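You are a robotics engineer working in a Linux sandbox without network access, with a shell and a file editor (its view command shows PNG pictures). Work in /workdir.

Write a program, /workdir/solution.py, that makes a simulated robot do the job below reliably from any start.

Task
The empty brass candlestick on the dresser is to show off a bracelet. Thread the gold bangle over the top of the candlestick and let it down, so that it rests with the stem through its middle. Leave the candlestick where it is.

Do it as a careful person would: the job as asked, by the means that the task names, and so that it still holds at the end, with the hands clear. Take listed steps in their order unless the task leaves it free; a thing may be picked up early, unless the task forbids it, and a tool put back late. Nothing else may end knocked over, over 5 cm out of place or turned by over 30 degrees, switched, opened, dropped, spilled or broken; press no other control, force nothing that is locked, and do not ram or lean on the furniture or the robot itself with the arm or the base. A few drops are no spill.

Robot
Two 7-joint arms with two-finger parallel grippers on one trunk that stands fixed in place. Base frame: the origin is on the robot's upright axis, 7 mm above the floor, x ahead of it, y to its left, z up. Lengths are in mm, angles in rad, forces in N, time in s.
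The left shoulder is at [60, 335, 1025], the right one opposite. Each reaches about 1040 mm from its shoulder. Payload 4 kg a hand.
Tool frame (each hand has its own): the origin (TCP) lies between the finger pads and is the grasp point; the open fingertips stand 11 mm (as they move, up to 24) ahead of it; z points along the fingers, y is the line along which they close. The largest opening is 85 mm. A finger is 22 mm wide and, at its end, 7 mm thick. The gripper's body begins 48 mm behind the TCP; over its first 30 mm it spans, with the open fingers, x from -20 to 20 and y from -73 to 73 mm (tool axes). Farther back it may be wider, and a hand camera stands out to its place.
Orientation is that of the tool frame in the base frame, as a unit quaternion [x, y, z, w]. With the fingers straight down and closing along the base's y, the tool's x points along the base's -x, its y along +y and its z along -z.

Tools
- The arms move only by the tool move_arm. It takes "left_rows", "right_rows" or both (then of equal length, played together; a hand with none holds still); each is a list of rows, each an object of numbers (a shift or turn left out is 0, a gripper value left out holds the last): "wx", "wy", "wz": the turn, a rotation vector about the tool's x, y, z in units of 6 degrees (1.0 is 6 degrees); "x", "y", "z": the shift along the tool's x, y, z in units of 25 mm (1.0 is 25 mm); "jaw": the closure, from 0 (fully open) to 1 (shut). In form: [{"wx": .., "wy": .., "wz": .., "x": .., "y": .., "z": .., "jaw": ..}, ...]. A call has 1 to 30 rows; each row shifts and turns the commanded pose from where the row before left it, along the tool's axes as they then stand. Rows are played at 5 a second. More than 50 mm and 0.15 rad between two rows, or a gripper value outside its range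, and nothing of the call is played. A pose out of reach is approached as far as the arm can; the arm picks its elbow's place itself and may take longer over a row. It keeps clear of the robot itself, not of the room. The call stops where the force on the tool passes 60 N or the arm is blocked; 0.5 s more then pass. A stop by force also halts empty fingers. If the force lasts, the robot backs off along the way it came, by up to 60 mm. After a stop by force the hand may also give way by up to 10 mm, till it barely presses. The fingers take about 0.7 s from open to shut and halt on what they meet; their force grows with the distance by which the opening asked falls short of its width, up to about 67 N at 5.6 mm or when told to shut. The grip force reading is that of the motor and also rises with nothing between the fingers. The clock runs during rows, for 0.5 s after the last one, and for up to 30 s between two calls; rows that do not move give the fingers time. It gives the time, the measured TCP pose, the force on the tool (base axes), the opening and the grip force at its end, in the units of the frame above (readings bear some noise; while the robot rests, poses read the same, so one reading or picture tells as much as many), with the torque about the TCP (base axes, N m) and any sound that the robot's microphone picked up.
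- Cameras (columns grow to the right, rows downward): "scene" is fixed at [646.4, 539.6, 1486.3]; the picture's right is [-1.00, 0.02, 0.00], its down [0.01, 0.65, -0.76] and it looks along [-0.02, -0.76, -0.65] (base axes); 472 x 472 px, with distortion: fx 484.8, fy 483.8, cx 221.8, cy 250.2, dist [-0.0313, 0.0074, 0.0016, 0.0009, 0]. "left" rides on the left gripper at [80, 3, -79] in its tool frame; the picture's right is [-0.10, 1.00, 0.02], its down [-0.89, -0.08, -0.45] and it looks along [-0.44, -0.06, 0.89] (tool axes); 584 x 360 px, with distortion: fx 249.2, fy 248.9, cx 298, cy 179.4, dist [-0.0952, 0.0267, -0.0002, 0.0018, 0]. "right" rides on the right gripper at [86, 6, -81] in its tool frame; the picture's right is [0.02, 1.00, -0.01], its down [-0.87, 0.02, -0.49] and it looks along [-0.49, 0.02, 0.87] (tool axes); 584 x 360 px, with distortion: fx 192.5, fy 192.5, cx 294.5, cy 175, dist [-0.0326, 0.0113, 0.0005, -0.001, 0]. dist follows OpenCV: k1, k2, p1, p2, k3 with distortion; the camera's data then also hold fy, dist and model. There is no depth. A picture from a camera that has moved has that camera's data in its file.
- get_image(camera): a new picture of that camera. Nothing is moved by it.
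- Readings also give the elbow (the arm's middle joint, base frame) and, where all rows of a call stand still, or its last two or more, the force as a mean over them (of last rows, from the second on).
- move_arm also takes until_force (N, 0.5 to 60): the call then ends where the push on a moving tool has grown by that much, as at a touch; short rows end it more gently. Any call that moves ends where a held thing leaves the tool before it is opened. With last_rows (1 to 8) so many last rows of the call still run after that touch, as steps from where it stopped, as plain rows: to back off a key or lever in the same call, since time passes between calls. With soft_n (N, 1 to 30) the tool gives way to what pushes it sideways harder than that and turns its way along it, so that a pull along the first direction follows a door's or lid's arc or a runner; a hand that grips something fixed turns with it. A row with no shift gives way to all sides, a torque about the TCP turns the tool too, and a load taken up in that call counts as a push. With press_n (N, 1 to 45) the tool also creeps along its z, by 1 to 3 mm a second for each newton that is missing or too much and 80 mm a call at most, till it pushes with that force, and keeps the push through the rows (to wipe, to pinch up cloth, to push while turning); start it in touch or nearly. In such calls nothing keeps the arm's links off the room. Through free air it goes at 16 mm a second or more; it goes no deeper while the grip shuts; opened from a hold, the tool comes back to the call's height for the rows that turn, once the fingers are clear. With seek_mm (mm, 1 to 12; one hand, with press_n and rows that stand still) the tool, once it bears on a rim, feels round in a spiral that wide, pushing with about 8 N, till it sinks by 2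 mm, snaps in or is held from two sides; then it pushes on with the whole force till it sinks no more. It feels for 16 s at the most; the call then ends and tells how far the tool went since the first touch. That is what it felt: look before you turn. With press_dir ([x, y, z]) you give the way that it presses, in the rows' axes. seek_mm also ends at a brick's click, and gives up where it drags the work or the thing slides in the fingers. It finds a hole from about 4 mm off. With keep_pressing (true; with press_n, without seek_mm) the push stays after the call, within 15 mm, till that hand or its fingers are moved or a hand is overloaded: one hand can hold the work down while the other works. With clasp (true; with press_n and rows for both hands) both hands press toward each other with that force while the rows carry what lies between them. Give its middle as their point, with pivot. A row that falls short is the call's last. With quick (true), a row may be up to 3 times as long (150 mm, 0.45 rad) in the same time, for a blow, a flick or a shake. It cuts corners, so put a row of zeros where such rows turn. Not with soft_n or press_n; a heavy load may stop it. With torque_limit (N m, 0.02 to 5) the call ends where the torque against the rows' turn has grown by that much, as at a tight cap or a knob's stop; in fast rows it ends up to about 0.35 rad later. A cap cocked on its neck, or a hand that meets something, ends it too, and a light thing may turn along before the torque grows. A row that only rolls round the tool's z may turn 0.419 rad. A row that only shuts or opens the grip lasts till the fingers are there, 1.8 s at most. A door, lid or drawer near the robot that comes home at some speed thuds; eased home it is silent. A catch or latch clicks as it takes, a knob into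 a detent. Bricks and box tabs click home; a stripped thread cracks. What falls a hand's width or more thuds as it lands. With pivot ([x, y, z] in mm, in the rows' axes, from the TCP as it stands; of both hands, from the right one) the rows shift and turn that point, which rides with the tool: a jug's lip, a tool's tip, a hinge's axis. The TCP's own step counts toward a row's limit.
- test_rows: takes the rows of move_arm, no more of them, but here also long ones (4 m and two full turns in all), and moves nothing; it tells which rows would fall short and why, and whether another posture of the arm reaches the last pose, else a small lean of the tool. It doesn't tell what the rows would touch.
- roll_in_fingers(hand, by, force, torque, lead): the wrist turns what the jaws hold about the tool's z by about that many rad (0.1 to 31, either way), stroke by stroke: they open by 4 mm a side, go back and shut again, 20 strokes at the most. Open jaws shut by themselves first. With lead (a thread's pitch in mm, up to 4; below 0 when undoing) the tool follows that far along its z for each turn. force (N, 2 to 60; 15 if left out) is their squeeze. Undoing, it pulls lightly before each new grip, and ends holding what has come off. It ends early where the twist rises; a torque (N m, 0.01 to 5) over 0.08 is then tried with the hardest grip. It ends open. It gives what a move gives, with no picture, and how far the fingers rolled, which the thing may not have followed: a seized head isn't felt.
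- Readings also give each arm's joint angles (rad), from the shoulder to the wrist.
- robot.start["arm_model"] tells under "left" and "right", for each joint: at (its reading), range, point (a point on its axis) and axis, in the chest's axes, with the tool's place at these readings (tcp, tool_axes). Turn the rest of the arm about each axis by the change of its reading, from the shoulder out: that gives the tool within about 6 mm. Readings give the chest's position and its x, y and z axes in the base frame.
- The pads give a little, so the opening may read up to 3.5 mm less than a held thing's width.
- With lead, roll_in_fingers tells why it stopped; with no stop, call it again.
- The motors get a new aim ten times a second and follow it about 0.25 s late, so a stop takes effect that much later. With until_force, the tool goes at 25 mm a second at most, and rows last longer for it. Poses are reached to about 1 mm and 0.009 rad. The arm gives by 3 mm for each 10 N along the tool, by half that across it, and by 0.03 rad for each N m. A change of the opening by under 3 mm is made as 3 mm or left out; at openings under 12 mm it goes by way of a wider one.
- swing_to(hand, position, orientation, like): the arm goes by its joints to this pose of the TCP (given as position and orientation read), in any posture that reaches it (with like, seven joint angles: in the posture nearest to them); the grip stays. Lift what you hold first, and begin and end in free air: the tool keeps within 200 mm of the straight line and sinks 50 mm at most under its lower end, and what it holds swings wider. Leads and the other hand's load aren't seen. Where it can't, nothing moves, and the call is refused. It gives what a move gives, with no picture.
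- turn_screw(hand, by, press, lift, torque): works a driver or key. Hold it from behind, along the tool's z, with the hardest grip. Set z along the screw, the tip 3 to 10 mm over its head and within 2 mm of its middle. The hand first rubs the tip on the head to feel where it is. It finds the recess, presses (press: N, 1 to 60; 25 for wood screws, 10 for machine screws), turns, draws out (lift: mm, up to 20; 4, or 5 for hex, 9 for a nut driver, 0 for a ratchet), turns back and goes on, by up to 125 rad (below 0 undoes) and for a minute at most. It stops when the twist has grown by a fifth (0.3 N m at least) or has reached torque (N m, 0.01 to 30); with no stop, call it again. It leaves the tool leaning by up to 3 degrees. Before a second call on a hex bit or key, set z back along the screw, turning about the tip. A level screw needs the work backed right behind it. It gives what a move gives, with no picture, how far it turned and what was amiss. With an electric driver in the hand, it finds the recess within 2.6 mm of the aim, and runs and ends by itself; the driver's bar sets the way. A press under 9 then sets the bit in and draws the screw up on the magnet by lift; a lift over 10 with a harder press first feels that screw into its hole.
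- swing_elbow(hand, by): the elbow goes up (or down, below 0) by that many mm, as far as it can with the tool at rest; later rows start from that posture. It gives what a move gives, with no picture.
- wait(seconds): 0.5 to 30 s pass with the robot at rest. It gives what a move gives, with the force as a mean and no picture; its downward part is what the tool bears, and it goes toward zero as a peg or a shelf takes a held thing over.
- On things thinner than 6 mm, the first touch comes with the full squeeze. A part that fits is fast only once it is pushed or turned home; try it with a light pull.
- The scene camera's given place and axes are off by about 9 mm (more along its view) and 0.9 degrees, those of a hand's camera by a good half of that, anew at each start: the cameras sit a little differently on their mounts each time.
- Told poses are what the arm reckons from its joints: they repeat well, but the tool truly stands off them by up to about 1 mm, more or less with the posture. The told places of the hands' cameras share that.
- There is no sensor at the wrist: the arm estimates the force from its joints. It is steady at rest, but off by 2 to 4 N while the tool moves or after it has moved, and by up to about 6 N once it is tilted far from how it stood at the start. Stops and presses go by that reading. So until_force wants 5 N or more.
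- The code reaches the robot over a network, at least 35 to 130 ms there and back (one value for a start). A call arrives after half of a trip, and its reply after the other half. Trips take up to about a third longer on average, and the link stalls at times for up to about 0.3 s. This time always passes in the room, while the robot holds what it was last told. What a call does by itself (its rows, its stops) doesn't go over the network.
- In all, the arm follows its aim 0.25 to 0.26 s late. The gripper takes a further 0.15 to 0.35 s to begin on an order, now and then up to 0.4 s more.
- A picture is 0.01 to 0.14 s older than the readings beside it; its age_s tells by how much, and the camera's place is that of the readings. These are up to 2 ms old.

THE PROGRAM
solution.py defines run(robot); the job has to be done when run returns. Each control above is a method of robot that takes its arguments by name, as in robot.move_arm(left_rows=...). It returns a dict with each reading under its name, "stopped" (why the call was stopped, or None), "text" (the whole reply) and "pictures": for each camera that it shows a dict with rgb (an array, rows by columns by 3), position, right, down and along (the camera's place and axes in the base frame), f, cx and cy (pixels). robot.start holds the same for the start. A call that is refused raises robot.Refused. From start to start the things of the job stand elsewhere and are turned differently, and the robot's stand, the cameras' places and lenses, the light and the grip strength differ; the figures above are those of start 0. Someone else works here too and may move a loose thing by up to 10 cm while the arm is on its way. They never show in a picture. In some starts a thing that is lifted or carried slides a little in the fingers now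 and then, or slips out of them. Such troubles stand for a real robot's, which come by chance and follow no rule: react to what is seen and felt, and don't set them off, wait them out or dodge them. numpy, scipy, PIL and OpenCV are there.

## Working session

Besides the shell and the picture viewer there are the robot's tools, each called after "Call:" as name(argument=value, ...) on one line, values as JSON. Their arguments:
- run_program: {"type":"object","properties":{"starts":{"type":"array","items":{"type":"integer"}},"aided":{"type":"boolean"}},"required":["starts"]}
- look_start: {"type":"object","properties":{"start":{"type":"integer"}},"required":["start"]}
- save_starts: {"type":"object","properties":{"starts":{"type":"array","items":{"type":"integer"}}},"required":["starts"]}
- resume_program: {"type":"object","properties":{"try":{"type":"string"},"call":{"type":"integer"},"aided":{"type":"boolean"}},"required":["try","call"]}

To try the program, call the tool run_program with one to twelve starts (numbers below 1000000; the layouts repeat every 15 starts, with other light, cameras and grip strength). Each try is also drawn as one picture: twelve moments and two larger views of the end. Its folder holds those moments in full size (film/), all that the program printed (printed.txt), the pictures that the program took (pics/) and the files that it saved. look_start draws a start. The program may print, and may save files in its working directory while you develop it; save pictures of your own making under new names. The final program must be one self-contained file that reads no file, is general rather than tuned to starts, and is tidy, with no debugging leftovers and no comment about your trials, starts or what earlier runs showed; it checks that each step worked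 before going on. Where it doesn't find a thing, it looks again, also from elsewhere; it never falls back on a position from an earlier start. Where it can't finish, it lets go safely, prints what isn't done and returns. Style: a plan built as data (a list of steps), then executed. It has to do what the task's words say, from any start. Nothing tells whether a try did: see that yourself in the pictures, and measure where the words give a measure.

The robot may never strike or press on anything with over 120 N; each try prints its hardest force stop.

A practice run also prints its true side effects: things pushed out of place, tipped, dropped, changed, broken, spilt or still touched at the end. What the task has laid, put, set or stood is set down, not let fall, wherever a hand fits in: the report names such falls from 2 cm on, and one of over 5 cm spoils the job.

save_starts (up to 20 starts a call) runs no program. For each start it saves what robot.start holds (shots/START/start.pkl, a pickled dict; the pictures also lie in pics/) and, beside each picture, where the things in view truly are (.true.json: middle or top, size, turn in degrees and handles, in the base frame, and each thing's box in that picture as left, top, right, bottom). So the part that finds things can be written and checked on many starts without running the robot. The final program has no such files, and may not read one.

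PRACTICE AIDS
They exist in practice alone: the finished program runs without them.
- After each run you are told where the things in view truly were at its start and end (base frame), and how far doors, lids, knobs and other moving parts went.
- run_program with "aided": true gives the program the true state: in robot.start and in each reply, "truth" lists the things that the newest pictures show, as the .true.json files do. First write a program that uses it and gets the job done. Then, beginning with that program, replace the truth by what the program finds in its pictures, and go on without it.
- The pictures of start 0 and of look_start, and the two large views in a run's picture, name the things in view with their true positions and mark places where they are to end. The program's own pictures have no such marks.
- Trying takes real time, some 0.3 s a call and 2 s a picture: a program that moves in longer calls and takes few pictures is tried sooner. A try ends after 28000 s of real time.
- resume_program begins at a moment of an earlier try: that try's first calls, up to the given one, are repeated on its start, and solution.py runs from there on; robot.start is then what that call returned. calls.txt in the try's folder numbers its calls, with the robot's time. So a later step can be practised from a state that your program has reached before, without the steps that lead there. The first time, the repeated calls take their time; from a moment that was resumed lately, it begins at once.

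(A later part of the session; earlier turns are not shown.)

View /workdir/dev/m_scene0.png

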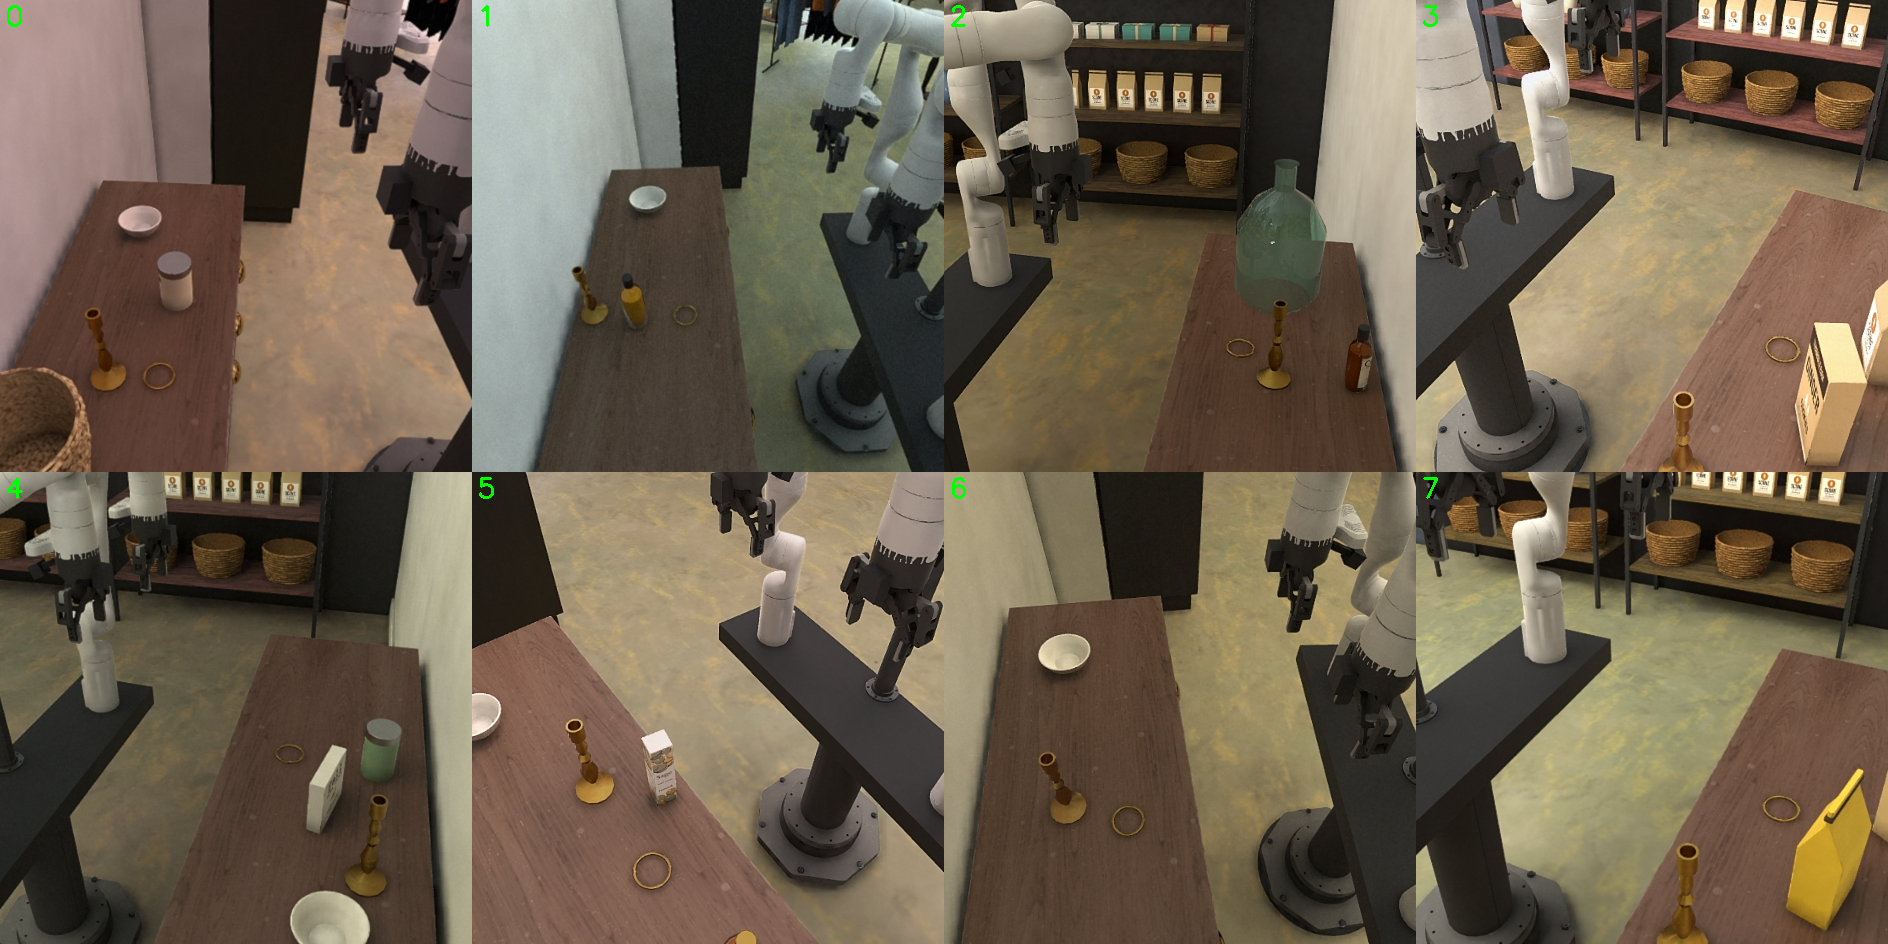

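View /workdir/dev/m_scene1.png

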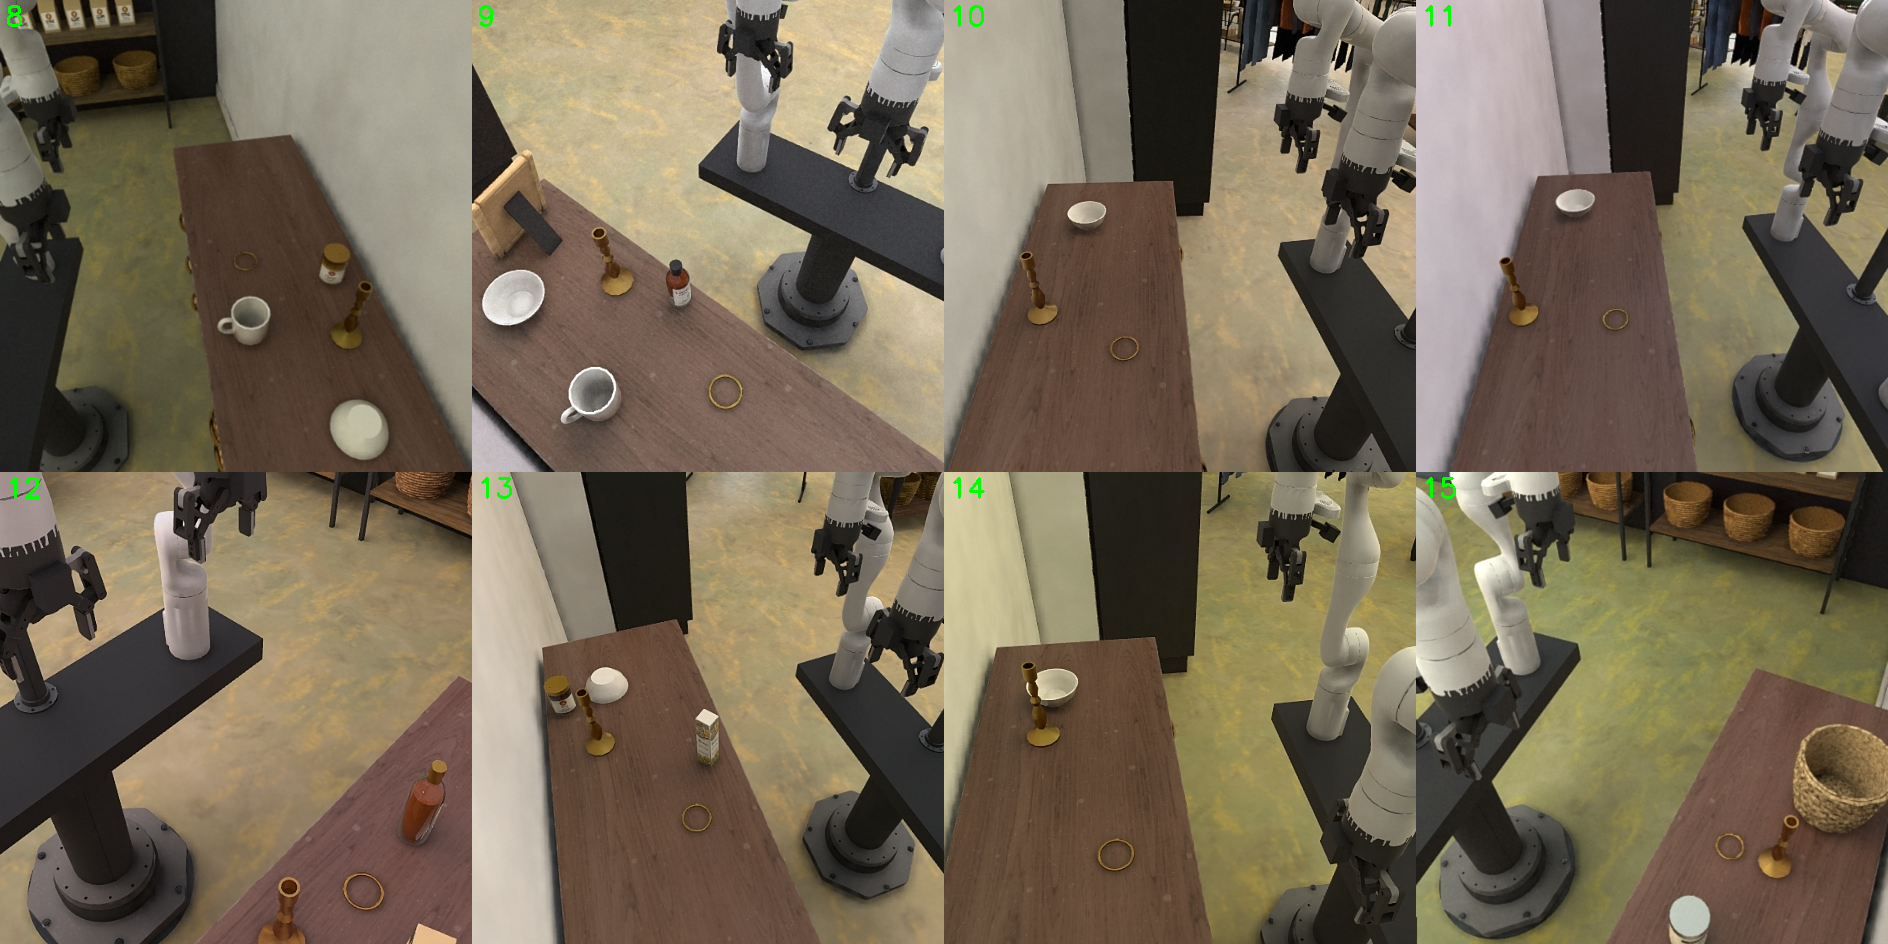

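View /workdir/dev/m_left0.png

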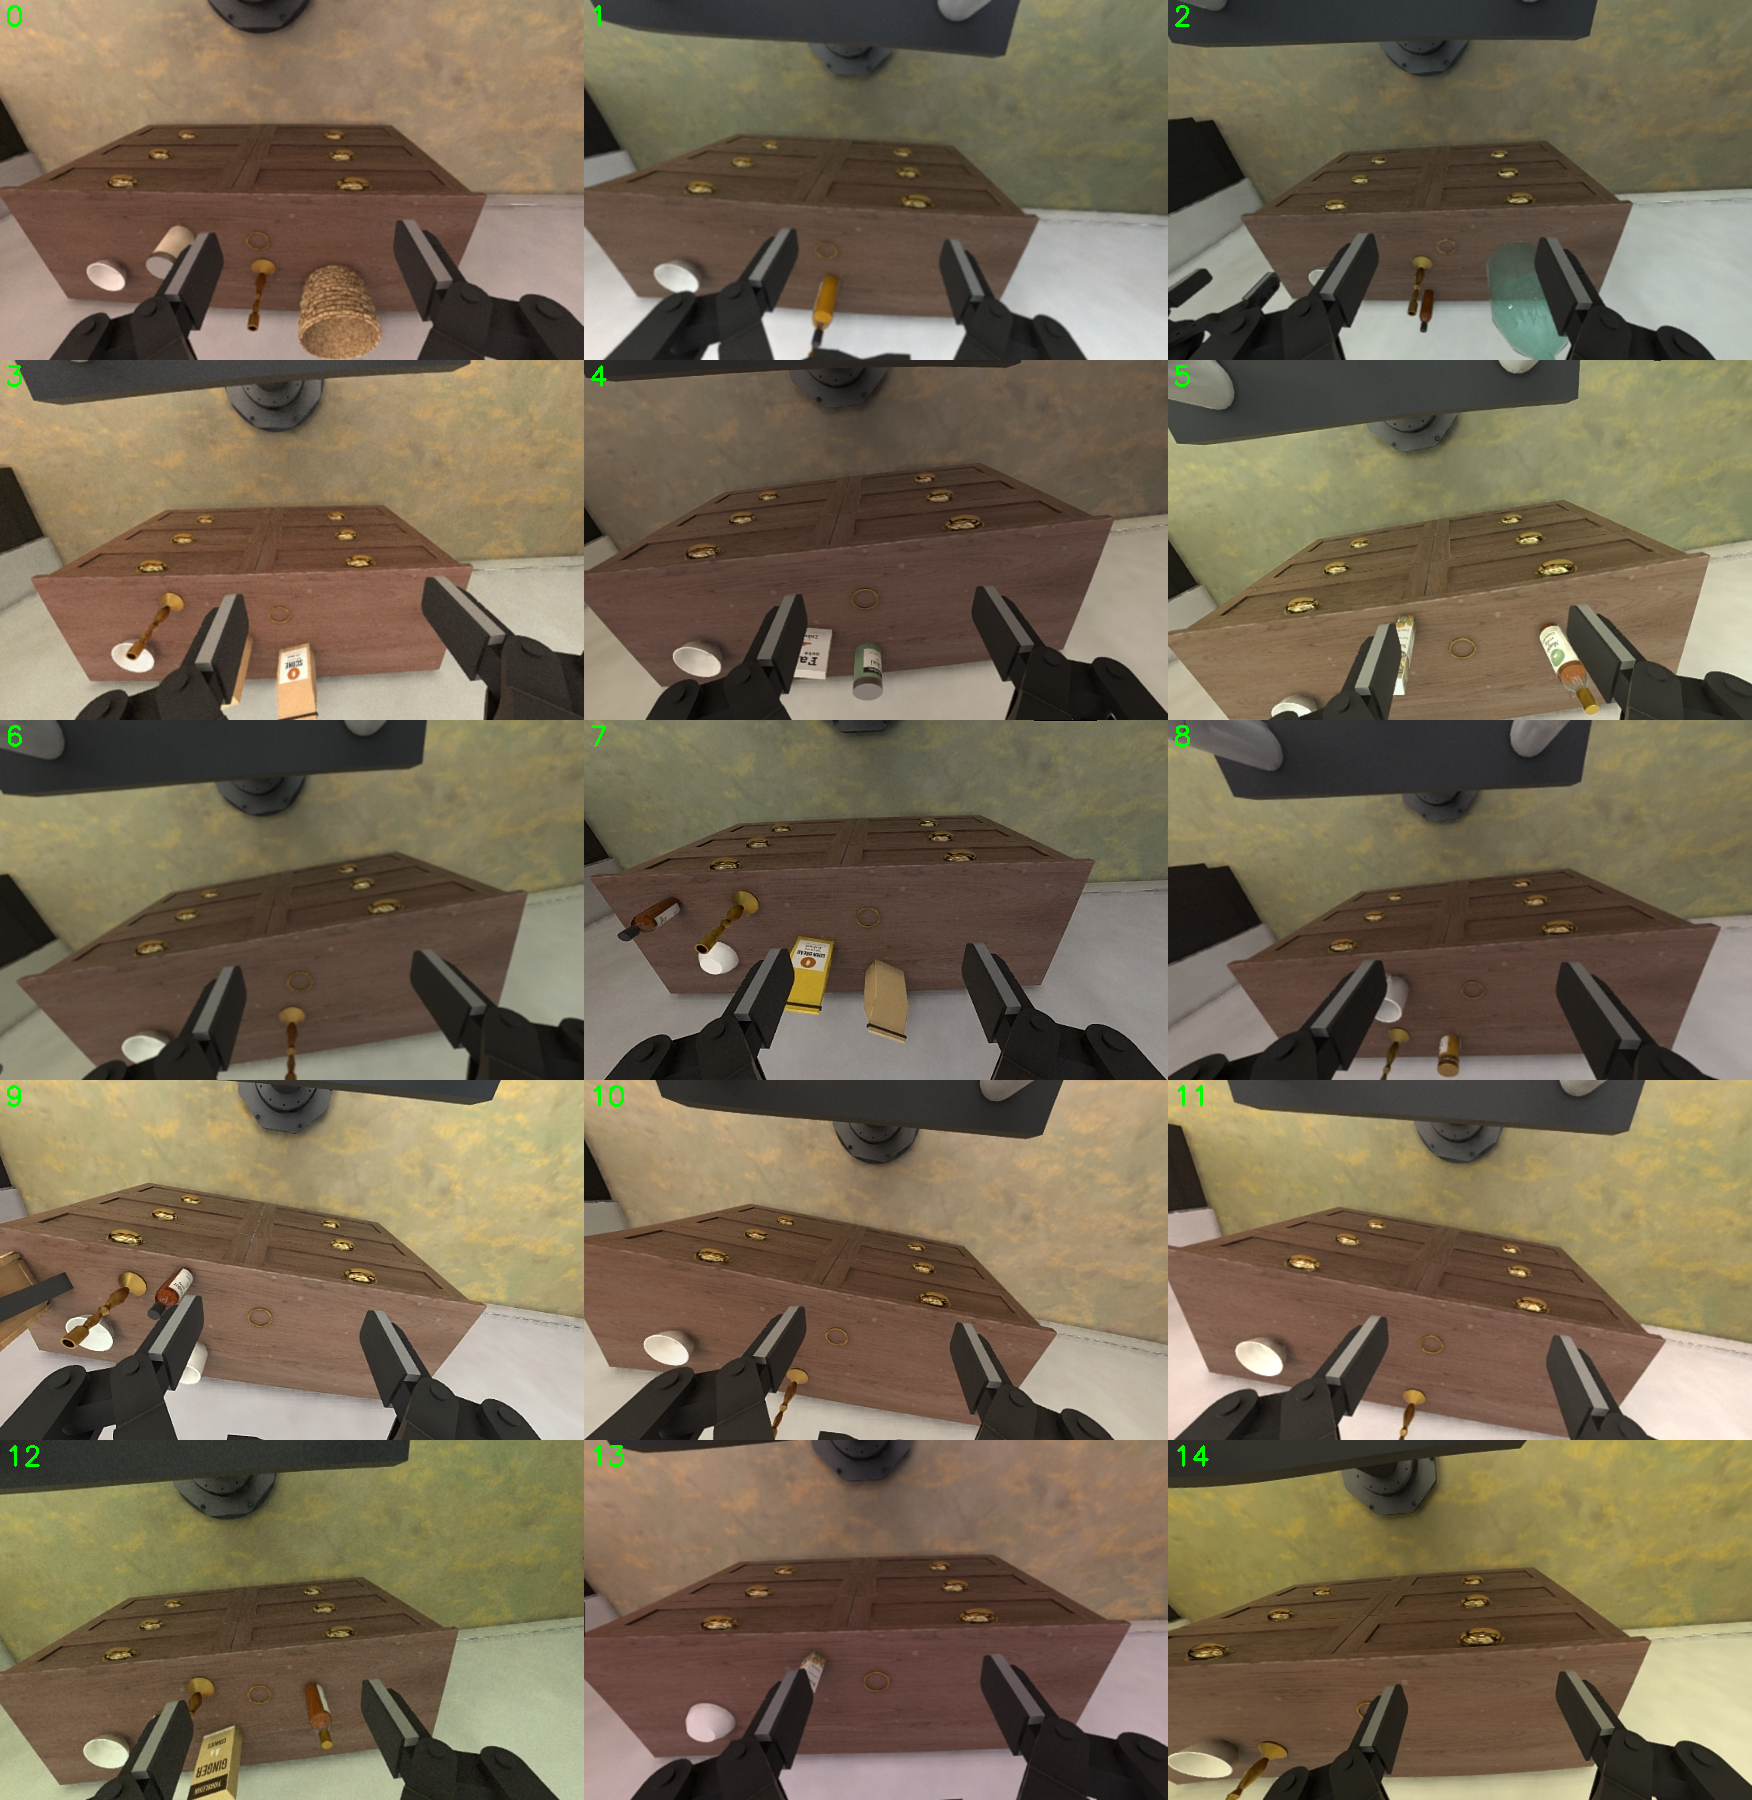

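```bash
cd /workdir; python3 - <<'E'
import json,pickle,numpy as np,cv2
from scipy.spatial.transform import Rotation as Ro
np.set_printoptions(precision=2,suppress=True,linewidth=200)
ims=[]
for s in range(20):
    d=pickle.load(open(f'/workdir/shots/{s}/start.pkl','rb'))
    o=[]
    for h in('left','right'):
        R=Ro.from_quat(d[h+'_orientation']).as_matrix(); p=d['pictures'][h]
        o+= [R.T@(p['position']-d[h+'_position']), R.T@p['along']]
    print(s,*o,d['left_orientation'],d['chest position'])
    t=json.load(open(f'/workdir/shots/{s}/pics/000_scene.true.json'))
    b=t['things'][1]['box']; cx,cy=(b[0]+b[2])//2,(b[1]+b[3])//2
    im=cv2.copyMakeBorder(d['pictures']['scene']['rgb'][:,:,::-1],80,80,80,80,0)
    if s in(2,4,5,7,9,10): ims.append(cv2.resize(im[cy+20:cy+140,cx+50:cx+110],None,fx=4,fy=4,interpolation=cv2.INTER_CUBIC))
cv2.imwrite('dev/a.png',np.hstack(ims))
E
```

```text
0 [ 79.4   2.  -80.1] [-0.44 -0.06  0.89] [ 86.2   6.9 -81.2] [-0.49  0.02  0.87] [0.0, 1.0, 0.0, 0.0] [-0.0, 0.0, 1024.8]
1 [ 83.9  -2.  -77.4] [-0.42 -0.    0.91] [ 79.43   4.02 -77.36] [-0.41 -0.06  0.91] [0.0, 1.0, 0.0, 0.0] [-0.1, -0.0, 1024.7]
2 [ 79.5    1.64 -77.1 ] [-0.45 -0.04  0.89] [ 84.24  -0.74 -77.67] [-0.46  0.06  0.89] [0.001, 1.0, 0.0, 0.0] [0.0, 0.1, 1024.8]
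3 [ 76.16  -4.8  -78.75] [-0.38  0.01  0.92] [ 79.54  -3.1  -78.57] [-0.41  0.05  0.91] [0.0, 1.0, 0.0, -0.001] [-0.1, -0.1, 1024.9]
4 [ 79.7  -4.5 -78.4] [-0.46  0.02  0.89] [ 78.9   0.3 -80.7] [-0.47  0.07  0.88] [0.0, 1.0, 0.0, 0.0] [0.2, -0.1, 1025.0]
5 [ 78.95  -3.36 -78.94] [-0.38 -0.01  0.93] [ 85.1   -3.76 -78.79] [-0.46 -0.05  0.89] [0.001, 1.0, 0.0, -0.001] [-0.1, 0.1, 1024.9]
6 [ 76.6  -7.  -78.8] [-0.4   0.02  0.92] [ 78.7   -1.49 -74.3 ] [-0.48 -0.02  0.88] [0.0, 1.0, 0.0, 0.0] [0.1, -0.0, 1024.8]
7 [ 81.4  -1.5 -76.8] [-0.48 -0.01  0.87] [ 78.9  -0.9 -80. ] [-0.37  0.04  0.93] [0.0, 1.0, 0.0, 0.0] [0.1, 0.1, 1024.8]
8 [ 74.8   0.6 -75.8] [-0.38 -0.06  0.93] [ 78.61   4.94 -79.3 ] [-0.4   0.    0.92] [0.0, 1.0, 0.0, 0.0] [0.0, -0.0, 1025.0]
9 [ 75.   -5.2 -76.1] [-0.46  0.01  0.89] [ 77.85   7.85 -76.76] [-0.36 -0.01  0.93] [0.0, 1.0, 0.0, 0.0] [0.0, -0.1, 1024.7]
10 [ 76.74  -3.6  -77.85] [-0.39 -0.01  0.92] [ 81.6   -1.44 -75.8 ] [-0.46 -0.    0.89] [0.0, 1.0, 0.0, 0.001] [0.1, 0.1, 1024.7]
11 [ 77.05  -1.25 -76.45] [-0.39 -0.03  0.92] [ 78.4   1.9 -80.3] [-0.4   0.    0.92] [0.0, 1.0, -0.001, 0.001] [-0.0, 0.0, 1024.8]
12 [ 83.04   3.   -79.87] [-0.41  0.05  0.91] [ 79.47   5.98 -79.75] [-0.46  0.    0.89] [0.0, 1.0, 0.0, 0.001] [0.1, 0.1, 1024.7]
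13 [ 79.45  -0.74 -75.84] [-0.47 -0.03  0.88] [ 80.     2.04 -79.5 ] [-0.37  0.01  0.93] [-0.001, 1.0, 0.0, -0.001] [0.0, 0.1, 1024.5]
14 [ 85.04   1.07 -80.87] [-0.47 -0.02  0.88] [ 79.1    0.26 -78.  ] [-0.48  0.06  0.88] [0.001, 1.0, -0.001, 0.001] [-0.1, 0.1, 1024.9]
15 [ 75.5    5.25 -75.81] [-0.43 -0.    0.9 ] [ 75.05   0.45 -76.75] [-0.46 -0.07  0.89] [0.0, 1.0, -0.001, 0.0] [-0.1, 0.0, 1024.7]
16 [ 77.71   4.14 -79.8 ] [-0.5  -0.03  0.86] [ 79.95   3.95 -75.05] [-0.5   0.03  0.86] [0.001, 1.0, 0.0, 0.0] [-0.1, -0.0, 1024.6]
17 [ 76.73  -4.71 -80.34] [-0.39  0.02  0.92] [ 75.77   5.76 -76.79] [-0.4  -0.05  0.91] [0.001, 1.0, -0.001, 0.001] [-0.0, -0.0, 1024.9]
18 [ 79.69  -3.36 -75.72] [-0.45 -0.04  0.89] [ 77.68   1.46 -78.91] [-0.37  0.06  0.93] [0.001, 1.0, 0.0, 0.002] [0.1, 0.1, 1024.8]
19 [ 80.95   1.28 -77.46] [-0.47  0.03  0.88] [ 79.86  -3.38 -78.26] [-0.37  0.02  0.93] [0.001, 1.0, -0.001, 0.001] [-0.0, 0.1, 1024.8]
```

View /workdir/dev/a.png

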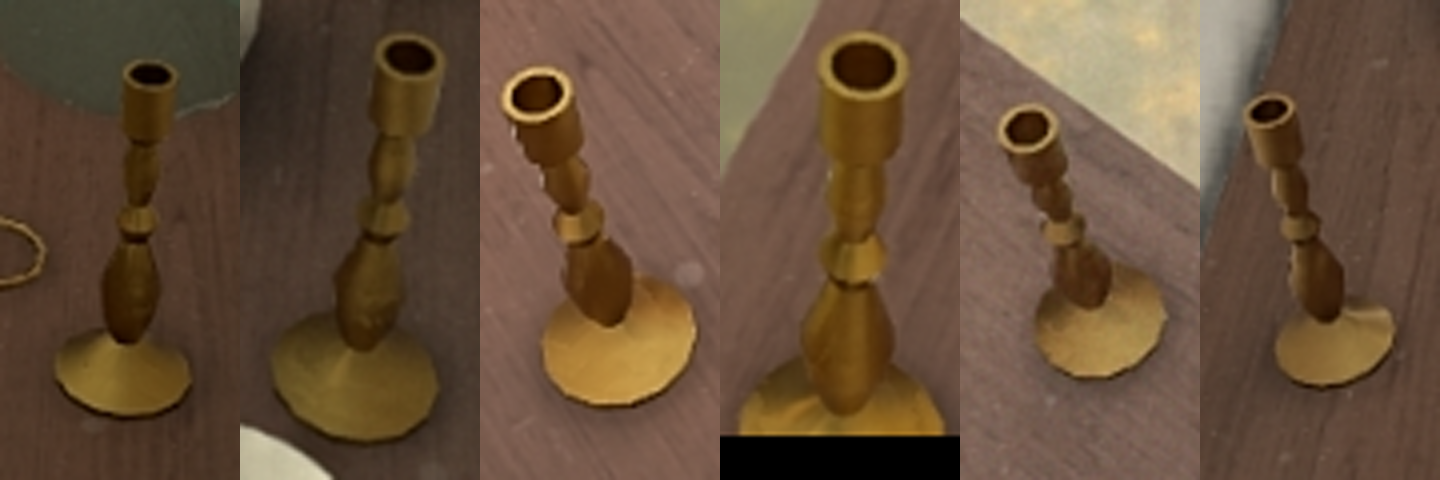

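```bash
cd /workdir; cat > dev/lib.py <<'E'
import numpy as np, pickle, time
from scipy.spatial.transform import Rotation as Rot
LOG=[]
def frame(az,tilt):
    az,tilt=np.radians(az),np.radians(tilt)
    h=np.array([np.cos(az),np.sin(az),0]);u=np.array([0,0,1.])
    z=np.sin(tilt)*h-np.cos(tilt)*u; x=np.cos(tilt)*h+np.sin(tilt)*u
    return np.column_stack([x,np.cross(z,x),z])
class B:
    def __init__(s,robot): s.r=robot; s.last=robot.start; LOG.append(('start',robot.start))
    def note(s,tag,rep,show=False):
        LOG.append((tag,rep))
        if 'left_position' in rep: s.last=rep
        if show: print(tag,rep['text'],list(rep.keys()),list(rep.get('pictures',{})))
        return rep
    def brief(s,tag,h):
        r=s.last; print(tag,'t',r['clock'],r[h+'_position'],'F',r[h+'_ft_force'],'w',r[h+'_grip_width'],r[h+'_gripper_force'],r['stopped'],r.get('sound'))
    def pose(s,h): return np.array(s.last[h+'_position']),Rot.from_quat(s.last[h+'_orientation']).as_matrix()
    def rows(s,h,p,R,step=40,turn=0.12):
        p0,R0=s.pose(h)
        if R is None: R=R0
        w=Rot.from_matrix(R0.T@R).as_rotvec(); d=np.array(p,float)-p0
        n=int(max(1,np.ceil(np.linalg.norm(d)/step),np.ceil(np.linalg.norm(w)/turn)))
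        out=[];Rk=R0
        for i in range(n):
            t=Rk.T@d/n/25; ww=w/n/np.radians(6)
            out.append(dict(x=t[0],y=t[1],z=t[2],wx=ww[0],wy=ww[1],wz=ww[2])); Rk=Rk@Rot.from_rotvec(w/n).as_matrix()
        return [{k:float(v) for k,v in r.items()} for r in out]
    def go(s,tag,h,p,R=None,step=40,jaw=None,show=False,**k):
        rows=s.rows(h,p,R,step)
        if jaw is not None: rows[0]['jaw']=jaw
        for i in range(0,len(rows),30):
            rep=s.note(tag,s.r.move_arm(**{h+'_rows':rows[i:i+30]},**k),show)
            if rep['stopped']: break
        s.brief(tag,h); return rep
    def jaw(s,tag,h,j,show=False):
        rep=s.note(tag,s.r.move_arm(**{h+'_rows':[dict(jaw=j)]}),show); s.brief(tag,h); return rep
    def swing(s,tag,h,p,R,show=False,**k):
        rep=s.note(tag,s.r.swing_to(hand=h,position=[float(v) for v in p],orientation=[float(v) for v in Rot.from_matrix(R).as_quat()],**k),show)
        s.brief(tag,h); print('   q',rep[h+'_joint angles'],rep[h+'_elbow']); return rep
    def pic(s,tag,c,show=False): return s.note(tag,s.r.get_image(camera=c),show)
def dump(): pickle.dump(LOG,open('log.pkl','wb'))
E
cat > dev/e1.py <<'E'
def run(robot):
    b=B(robot)
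    try:
        print(robot.start['truth'])
        b.swing('a','left',[600,60,1250],frame(0,90),show=True)
        b.swing('b','right',[500,-150,1300],frame(90,100))
        b.pic('side','right',show=True)
        b.pic('side','scene')
        b.jaw('j','left',0.25,show=True)
        b.pic('side2','right')
        R=frame(0,90)@Rot.from_rotvec([0,0,np.pi/2]).as_matrix()
        b.go('roll','left',[600,60,1250],R)
        b.pic('side3','right')
        b.jaw('j','left',0.93)
        b.pic('side4','right')
        print(robot.test_rows(left_rows=[dict(z=30)]))
    finally: dump()
E
cat dev/lib.py dev/e1.py > solution.py
```

```text
(no output)
```

Call:
run_program(starts=[10], aided=true)

```text
start 10: the program crashed; ended at 8 s after 2 calls; force stops 0; side effects: none; picture: runs/002_start10/film.png
truly, at the start (base frame, mm): bangle bracelet middle [746.0, -5.0, 860.0], turned -6.0 degrees; candlestick middle [948.0, -144.0, 958.0], turned -99.0 degrees
truly, at the end (base frame, mm): bangle bracelet middle [746.0, -5.0, 860.0], turned -6.0 degrees; candlestick middle [948.0, -144.0, 958.0], turned -99.0 degrees
[{'name': 'bangle bracelet', 'centre': [746.0, -5.0, 860.0], 'size': [68.0, 6.0, 68.0], 'yaw': -6.0, 'tilt': 90, 'foot_top_z': [857.0, 863.0]}, {'name': 'candlestick', 'centre': [948.0, -144.0, 958.0], 'size': [76.0, 76.0, 201.0], 'yaw': -99.0, 'tilt': 0, 'foot_top_z': [857.0, 1058.0]}]
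a clock: 7.5
left_position: [600.1, 59.9, 1249.5]
left_orientation: [0.707, -0.001, 0.707, 0.001]
left_ft_force: [-0.2, -2.2, -1.5]
left_torque: [0.34, -0.23, 0.3]
left_grip_width: 85.1
left_gripper_force: 0.2
left_joint angles: [-1.381, -0.597, -1.719, 1.93, -0.906, -0.389, 0.246]
left_elbow: [1.9, 95.0, 1368.9]
right_position: [338.7, -164.5, 1249.0]
right_orientation: [-0.001, 1.0, 0.0, 0.0]
right_ft_force: [2.0, -0.3, -1.2]
right_torque: [0.01, 0.22, 0.13]
right_grip_width: 85.1
right_gripper_force: 0.0
right_joint angles: [0.513, 0.075, -0.023, 1.124, 0.002, 1.943, 2.608]
right_elbow: [90.0, -319.2, 1444.1]
chest position: [0.1, 0.1, 1024.7]
chest axes: [[1.0, 0.0, 0.0], [0.0, 1.0, 0.0], [0.0, 0.0, 1.0]] ['stopped', 'text', 'clock', 'left_position', 'left_orientation', 'left_ft_force', 'left_torque', 'left_grip_width', 'left_gripper_force', 'left_joint angles', 'left_elbow', 'right_position', 'right_orientation', 'right_ft_force', 'right_torque', 'right_grip_width', 'right_gripper_force', 'right_joint angles', 'right_elbow', 'chest position', 'chest axes', 'truth', 'pictures'] []
a t 7.5 [600.1, 59.9, 1249.5] F [-0.2, -2.2, -1.5] w 85.1 0.2 None None
   q [-1.381, -0.597, -1.719, 1.93, -0.906, -0.389, 0.246] [1.9, 95.0, 1368.9]
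Traceback (most recent call last):
  File "solution.py", line 48, in run
    b.swing('b','right',[500,-150,1300],frame(90,100))
    ~~~~~~~^^^^^^^^^^^^^^^^^^^^^^^^^^^^^^^^^^^^^^^^^^^
  File "solution.py", line 39, in swing
    rep=s.note(tag,s.r.swing_to(hand=h,position=[float(v) for v in p],orientation=[float(v) for v in Rot.from_matrix(R).as_quat()],**k),show)
                   ~~~~~~~~~~~~^^^^^^^^^^^^^^^^^^^^^^^^^^^^^^^^^^^^^^^^^^^^^^^^^^^^^^^^^^^^^^^^^^^^^^^^^^^^^^^^^^^^^^^^^^^^^^^^^^^^^^^^
Refused: it found no way there; nothing moved
```

```bash
cd /workdir; cat >> dev/lib.py <<'E'
def rodr(a,t):
    K=np.array([[0,-a[2],a[1]],[a[2],0,-a[0]],[-a[1],a[0],0]]); return np.eye(3)+np.sin(t)*K+(1-np.cos(t))*K@K
class Kin:
    def __init__(s,start,h):
        m=start['arm_model'][h]; s.at=np.array(m['at']); s.rng=np.array(m['range']); C=np.array(start['chest axes']).T; c=np.array(start['chest position'])
        s.pt=np.array(m['point'])@C.T+c; s.ax=np.array(m['axis'])@C.T; s.ax/=np.linalg.norm(s.ax,axis=1)[:,None]
        s.tcp=C@m['tcp']+c; s.R=C@np.array(m['tool_axes']).T; s.side=1 if h=='left' else -1
    def fk(s,q):
        R=np.eye(3);t=np.zeros(3);P=[];A=[]
        for i in range(7):
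            P.append(R@s.pt[i]+t);A.append(R@s.ax[i]); Ri=rodr(s.ax[i],q[i]-s.at[i])
            t=t+R@(s.pt[i]-Ri@s.pt[i]);R=R@Ri
        return R@s.tcp+t,R@s.R,np.array(P),np.array(A)
    def ik(s,p,R,q,up=True,n=80):
        q=np.array(q,float)
        for it in range(n):
            p0,R0,P,A=s.fk(q)
            e=np.r_[(p-p0)/300,Rot.from_matrix(R@R0.T).as_rotvec()]
            J=np.vstack([np.cross(A,p0-P).T/300,A.T]); Ji=J.T@np.linalg.inv(J@J.T+1e-3*np.eye(6))
            dq=Ji@e
            if up and it<n-10:
                g=np.zeros(7); g[:3]=np.cross(A[:3],P[3]-P[:3])@np.array([0,0.3*s.side,1])/400
                dq+=(np.eye(7)-Ji@J)@g*0.5
            q=np.clip(q+dq*min(1,0.3/np.abs(dq).max()),s.rng[:,0]+.03,s.rng[:,1]-.03)
        return q,np.linalg.norm(e),P
E
cat > dev/t.py <<'E'
from lib import *
np.set_printoptions(precision=2,suppress=True,linewidth=200)
d=pickle.load(open('../shots/10/start.pkl','rb'))
for h,p,R in [('left',[600,60,1250],frame(-45,90)),('right',[560,0,1270],frame(45,80)),('left',[746,-5,865],frame(0,62)),('left',[746,-5,865],frame(-30,62)),('right',[746,-5,865],frame(25,62)),('right',[656,-358,860],frame(0,68)),('right',[656,-358,1100],frame(0,68)),('right',[981,-10,860],frame(20,68)),('right',[981,-10,1100],frame(20,68)),('right',[981,-10,1100],frame(45,68)),('right',[656,-285,770],frame(0,68)),('right',[700,-200,1250],frame(0,30))]:
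    k=Kin(d,h); q,e,P=k.ik(np.array(p),R,[0,0.3,0,1.6,0,-0.3,0]); print(h,p,q,round(e,4),P[3],P[5])
E
cd dev; python3 t.py
```

```text
left [600, 60, 1250] [-0.63  0.31 -0.97  2.02  0.79 -0.66 -0.38] 0.0 [ 156.59  410.34 1426.46] [ 381.24  278.93 1250.1 ]
right [560, 0, 1270] [-0.72  0.18 -1.24  1.9   0.96 -0.28 -0.73] 0.0 [ 104.43 -382.09 1440.01] [ 344.57 -215.57 1323.97]
left [746, -5, 865] [ 0.54  0.99 -0.25  1.54 -1.06 -0.81  0.75] 0.0 [ 364.35  156.08 1257.62] [ 472.71   -4.9  1010.26]
left [746, -5, 865] [ 0.22  0.95 -0.3   1.69 -0.02 -0.54  0.29] 0.0 [ 392.96  260.25 1272.55] [ 509.41  131.74 1010.31]
right [746, -5, 865] [ 0.25  0.94 -0.3   1.71 -0.2  -0.59  0.38] 0.0 [ 388.99 -250.68 1274.87] [ 498.41 -120.62 1010.33]
right [656, -358, 860] [-0.34  0.93 -0.34  2.3   0.03 -1.22  0.29] 0.0 [ 375.08 -449.08 1276.93] [ 369.06 -358.16  975.99]
right [656, -358, 1100] [-0.64  0.27 -0.66  2.13 -0.16 -0.4   0.3 ] 0.0 [ 143.63 -400.27 1431.1 ] [ 369.06 -358.16 1215.99]
right [981, -10, 860] [ 0.28  1.35 -0.14  0.71 -0.21 -0.1   0.35] 0.0 [ 454.96 -219.96 1119.61] [ 711.41 -108.29  975.98]
right [981, -10, 1100] [ 0.29  1.1  -0.17  0.48  0.19  0.38 -0.05] 0.0 [ 420.42 -227.34 1216.19] [ 711.44 -108.28 1216.05]
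right [981, -10, 1100] [ 0.29  1.37 -1.27  0.06  0.46  1.02  0.93] 0.3525 [ 461.68 -257.65 1127.81] [ 756.34 -175.33 1200.34]
right [656, -285, 770] [-0.09  1.2  -0.29  2.21 -0.11 -1.46  0.26] 0.0 [ 449.97 -371.48 1177.32] [ 369.06 -285.16  886.  ]
right [700, -200, 1250] [ 0.15  0.56 -0.33  0.58  0.36  1.52 -0.31] 0.0 [ 281.12 -302.15 1381.67] [ 545.39 -200.15 1518.12]
```

```bash
cd /workdir; cat > dev/e1.py <<'E'
def run(robot):
    b=B(robot)
    def sw(t,h,p,R):
        q,e,P=Kin(robot.start,h).ik(np.array(p),R,[0,0.3,0,1.6,0,-0.3,0]); print('plan',q.round(2),e)
        return b.swing(t,h,p,R,like=[float(v) for v in q])
    try:
        sw('a','left',[720,100,1250],frame(-20,90))
        sw('b','right',[560,-40,1250],frame(70,95))
        b.pic('side','right',show=True)
        b.pic('side','scene')
        b.jaw('j','left',0.25,show=True)
        b.pic('side2','right')
        R=frame(-20,90)@Rot.from_rotvec([0,0,np.pi/2]).as_matrix()
        b.go('roll','left',[720,100,1250],R)
        b.pic('side3','right')
        b.jaw('j','left',0.93)
        b.pic('side4','right')
        print(robot.test_rows(left_rows=[dict(z=30)]))
    finally: dump()
E
cat dev/lib.py dev/e1.py > solution.py
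```

```text
(no output)
```

Call:
run_program(starts=[10], aided=true)

```text
start 10: the program ran to its end; ended at 28 s after 11 calls; force stops 0; side effects: none; picture: runs/003_start10/film.png
truly, at the start (base frame, mm): bangle bracelet middle [746.0, -5.0, 860.0], turned -6.0 degrees; candlestick middle [948.0, -144.0, 958.0], turned -99.0 degrees
truly, at the end (base frame, mm): bangle bracelet middle [746.0, -5.0, 860.0], turned -6.0 degrees; candlestick middle [948.0, -144.0, 958.0], turned -99.0 degrees
0.79] 1.4739155967905797e-15
b t 21.0 [560.2, -40.8, 1249.8] F [3.2, 1.3, 1.8] w 85.1 0.0 None None
   q [-0.476, 0.443, -0.651, 1.866, 1.388, -1.101, -0.791] [214.0, -417.0, 1407.0]
side taken ['stopped', 'text', 'taken', 'truth', 'pictures'] ['right']
j clock: 22.3
left_position: [720.7, 100.0, 1250.1]
left_orientation: [0.696, -0.122, 0.696, 0.124]
left_ft_force: [-1.0, 0.5, -1.1]
left_mean force: [-0.98, 0.51, -1.05]
left_torque: [0.13, -0.21, 0.06]
left_grip_width: 64.4
left_gripper_force: 0.0
left_joint angles: [-0.141, 0.382, -0.618, 1.834, -0.157, -0.607, 0.346]
left_elbow: [210.9, 358.0, 1416.9]
right_position: [560.1, -40.5, 1249.9]
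right_orientation: [0.555, 0.386, 0.603, -0.423]
right_ft_force: [3.1, 1.4, 1.9]
right_mean force: [3.15, 1.32, 1.85]
right_torque: [-0.33, -0.11, 0.42]
right_grip_width: 85.1
right_gripper_force: 0.1
right_joint angles: [-0.476, 0.443, -0.651, 1.866, 1.388, -1.101, -0.791]
right_elbow: [214.0, -417.0, 1407.0]
left joints allow a turn about the tool's z of: [6.109, -6.109]
chest position: [0.1, 0.1, 1024.7]
chest axes: [[1.0, 0.0, 0.0], [0.0, 1.0, 0.0], [0.0, 0.0, 1.0]] ['stopped', 'text', 'clock', 'left_position', 'left_orientation', 'left_ft_force', 'left_mean force', 'left_torque', 'left_grip_width', 'left_gripper_force', 'left_joint angles', 'left_elbow', 'right_position', 'right_orientation', 'right_ft_force', 'right_mean force', 'right_torque', 'right_grip_width', 'right_gripper_force', 'right_joint angles', 'right_elbow', "left joints allow a turn about the tool's z of", 'chest position', 'chest axes', 'truth', 'pictures'] []
j t 22.3 [720.7, 100.0, 1250.1] F [-1.0, 0.5, -1.1] w 64.4 0.0 None None
roll t 25.9 [719.9, 100.1, 1250.3] F [-1.4, -0.5, -0.9] w 64.4 0.2 None None
j t 27.5 [719.9, 99.8, 1249.9] F [-1.4, -0.4, -0.9] w 5.6 0.0 None None
{'stopped': None, 'text': 'left hand would fall short: row 1 (row 1: joint 4 at its end (1 is at the shoulder); short by 440.0 mm and 0.0 rad; no clear posture reaches the last pose from here)', 'left hand would fall short': 'row 1 (row 1: joint 4 at its end (1 is at the shoulder); short by 440.0 mm and 0.0 rad; no clear posture reaches the last pose from here)', 'truth': [{'name': 'bangle bracelet', 'centre': [746.0, -5.0, 860.0], 'size': [68.0, 6.0, 68.0], 'yaw': -6.0, 'tilt': 90, 'foot_top_z': [857.0, 863.0]}, {'name': 'candlestick', 'centre': [948.0, -144.0, 958.0], 'size': [76.0, 76.0, 201.0], 'yaw': -99.0, 'tilt': 0, 'foot_top_z':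 [857.0, 1058.0]}], 'pictures': {}}
```

```bash
cd /workdir; ls -R runs/003_start10 | head -50; cat runs/003_start10/calls.txt | cut -c1-200; cat > dev/sheet.py <<'E'
import pickle,sys,cv2,numpy as np,glob
def sheet(ims,cols,out):
    H=max(i.shape[0] for i in ims);W=max(i.shape[1] for i in ims)
    ims=[cv2.copyMakeBorder(i,0,H-i.shape[0],0,W-i.shape[1],0) for i in ims]
    while len(ims)%cols: ims.append(ims[0]*0)
    cv2.imwrite(out,np.vstack([np.hstack(ims[i:i+cols]) for i in range(0,len(ims),cols)]))
if __name__=='__main__':
    L=pickle.load(open(glob.glob(sys.argv[1]+'/**/log.pkl',recursive=True)[0],'rb')); sc=float(sys.argv[3]) if len(sys.argv)>3 else 1
    ims=[]
    for i,(t,r) in enumerate(L[1:],1):
        for c,p in r.get('pictures',{}).items():
            if len(sys.argv)>4 and c not in sys.argv[4]: continue
            im=p['rgb'][:,:,::-1]; im=cv2.resize(im,None,fx=sc*360/im.shape[0],fy=sc*360/im.shape[0],interpolation=cv2.INTER_CUBIC if sc>1 else cv2.INTER_AREA); cv2.putText(im,f'{i} {t} {c}',(4,16),0,.55,(0,255,0),1); ims.append(im)
    sheet(ims,int(sys.argv[2]),'/workdir/dev/a.png')
E
python3 dev/sheet.py runs/003_start10 2 1.4 right
```

```text
runs/003_start10:
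calls.txt
film
film.png
log.pkl
pics
printed.txt
solution.py

runs/003_start10/film:
00_0s.png
01_0s.png
02_8s.png
03_8s.png
04_21s.png
05_21s.png
06_21s.png
07_21s.png
08_28s.png
09_28s.png
10_28s.png
11_28s.png

runs/003_start10/pics:
000_left.json
000_left.png
000_right.json
000_right.png
000_scene.json
000_scene.png
005_right.json
005_right.png
006_scene.json
006_scene.png
008_right.json
008_right.png
010_right.json
010_right.png
013_right.json
013_right.png
1 8.2 s swing_to
2 21.0 s swing_to
3 21.1 s get_image
4 21.1 s get_image
5 22.3 s move_arm
6 22.4 s get_image
7 25.9 s move_arm
8 26.0 s get_image
9 27.5 s move_arm
10 27.6 s get_image
11 27.7 s test_rows
```

View /workdir/dev/a.png

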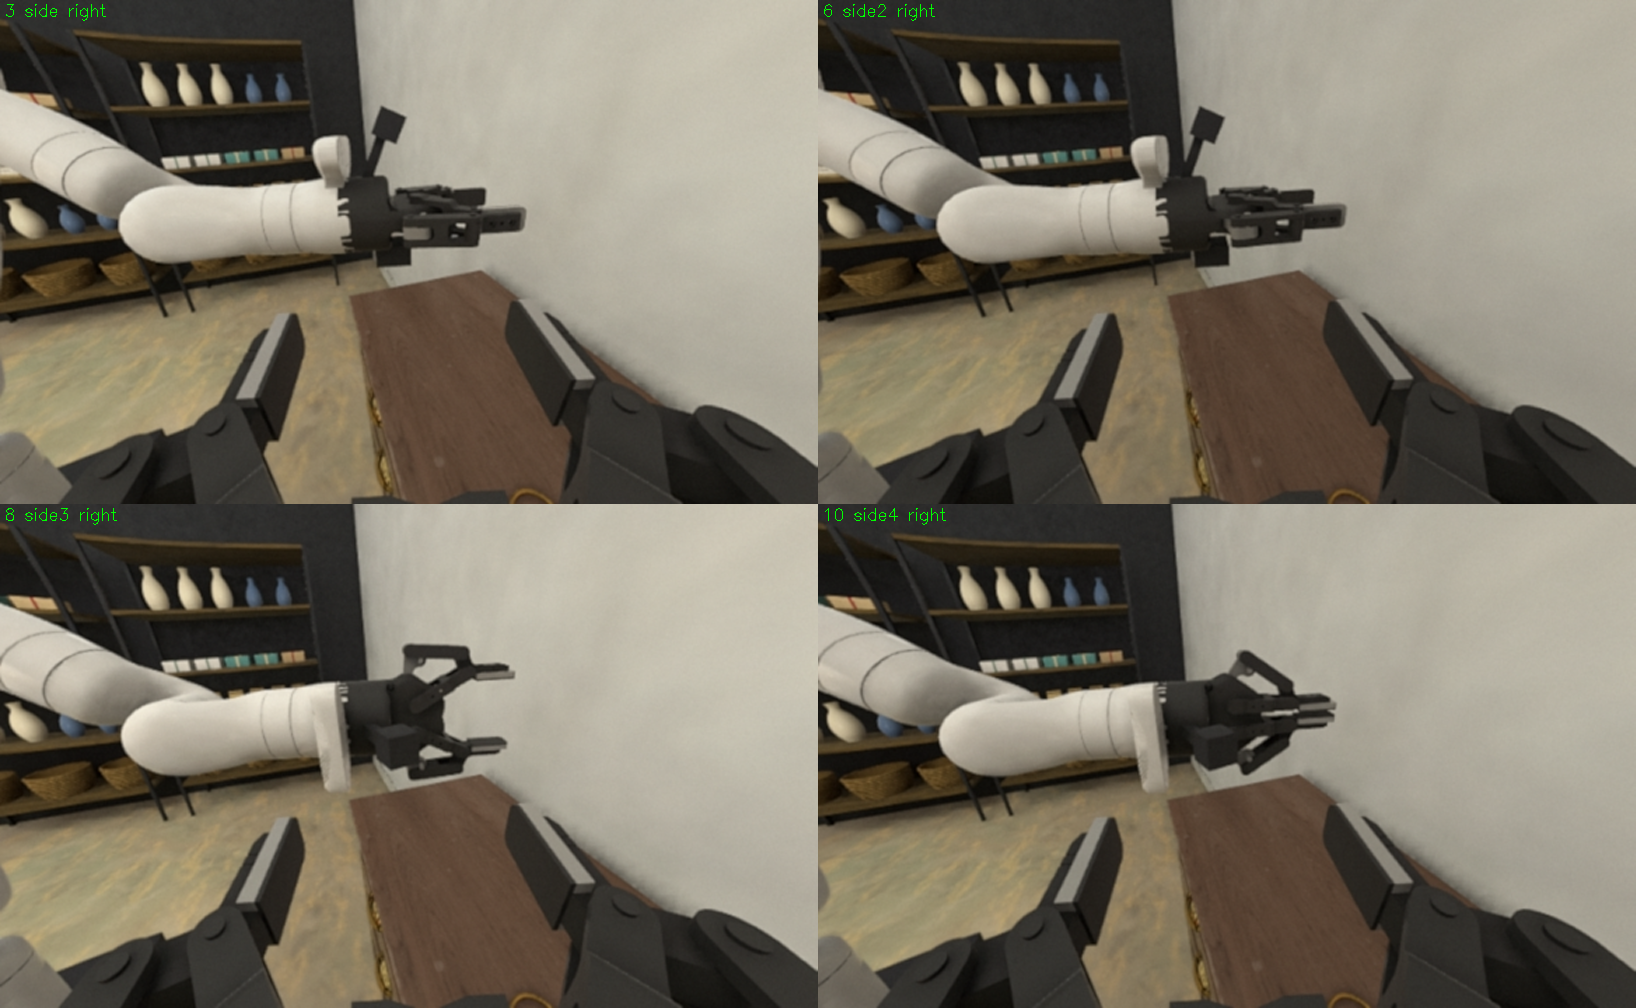

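```bash
cd /workdir; cat >> dev/lib.py <<'E'
import cv2
def proj(p,X):
    R=np.array([p['right'],p['down'],p['along']]); c=(np.asarray(X,float)-p['position'])@R.T
    x=c[...,0]/c[...,2];y=c[...,1]/c[...,2];k1,k2,p1,p2,k3=p['dist'];r=x*x+y*y;g=1+r*(k1+r*(k2+r*k3))
    return np.stack([p['f']*(x*g+2*p1*x*y+p2*(r+2*x*x))+p['cx'],p['fy']*(y*g+p1*(r+2*y*y)+2*p2*x*y)+p['cy']],-1)
E
cat > dev/t.py <<'E'
from lib import *
L=pickle.load(open('../runs/003_start10/log.pkl','rb'))
ims=[]
for i,ax in((6,0),(8,1),(10,1)):
    r=L[i-1][1]; p=L[i][1]['pictures']['right']; R=Rot.from_quat(r['left_orientation']).as_matrix(); t=np.array(r['left_position'])
    S=4;zz,xx=np.meshgrid(np.arange(-360,40,1/S),np.arange(120,-90,-1/S) if ax==0 else np.arange(90,-90,-1/S))
    X=t+zz[...,None]*R[:,2]+xx[...,None]*R[:,ax]; uv=proj(p,X).astype('f4'); im=cv2.remap(p['rgb'][:,:,::-1],uv[...,0],uv[...,1],cv2.INTER_CUBIC)
    im=(255*(im/255)**.6).astype('u1')
    print(R.T@(p['position']-t))
    for z in range(-360,40,20): cv2.line(im,((z+360)*S,0),((z+360)*S,2000),(0,200,0),1); cv2.putText(im,str(z),((z+360)*S,12),0,.45,(0,0,255),1)
    for x in range(-80,120,20): y=int((xx[0,0]-x)*S); cv2.line(im,(0,y),(2000,y),(0,200,0),1); cv2.putText(im,str(x),(1560,y),0,.45,(0,0,255),1)
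    ims.append(im)
cv2.imwrite('a.png',np.vstack(ims[:2]))
E
cd dev; python3 t.py
```

```text
[  73.60057532  269.49957561 -104.07076465]
[ 269.16043728  -75.28567354 -102.33663255]
[ 268.87752601  -75.68494188 -102.43932633]
```

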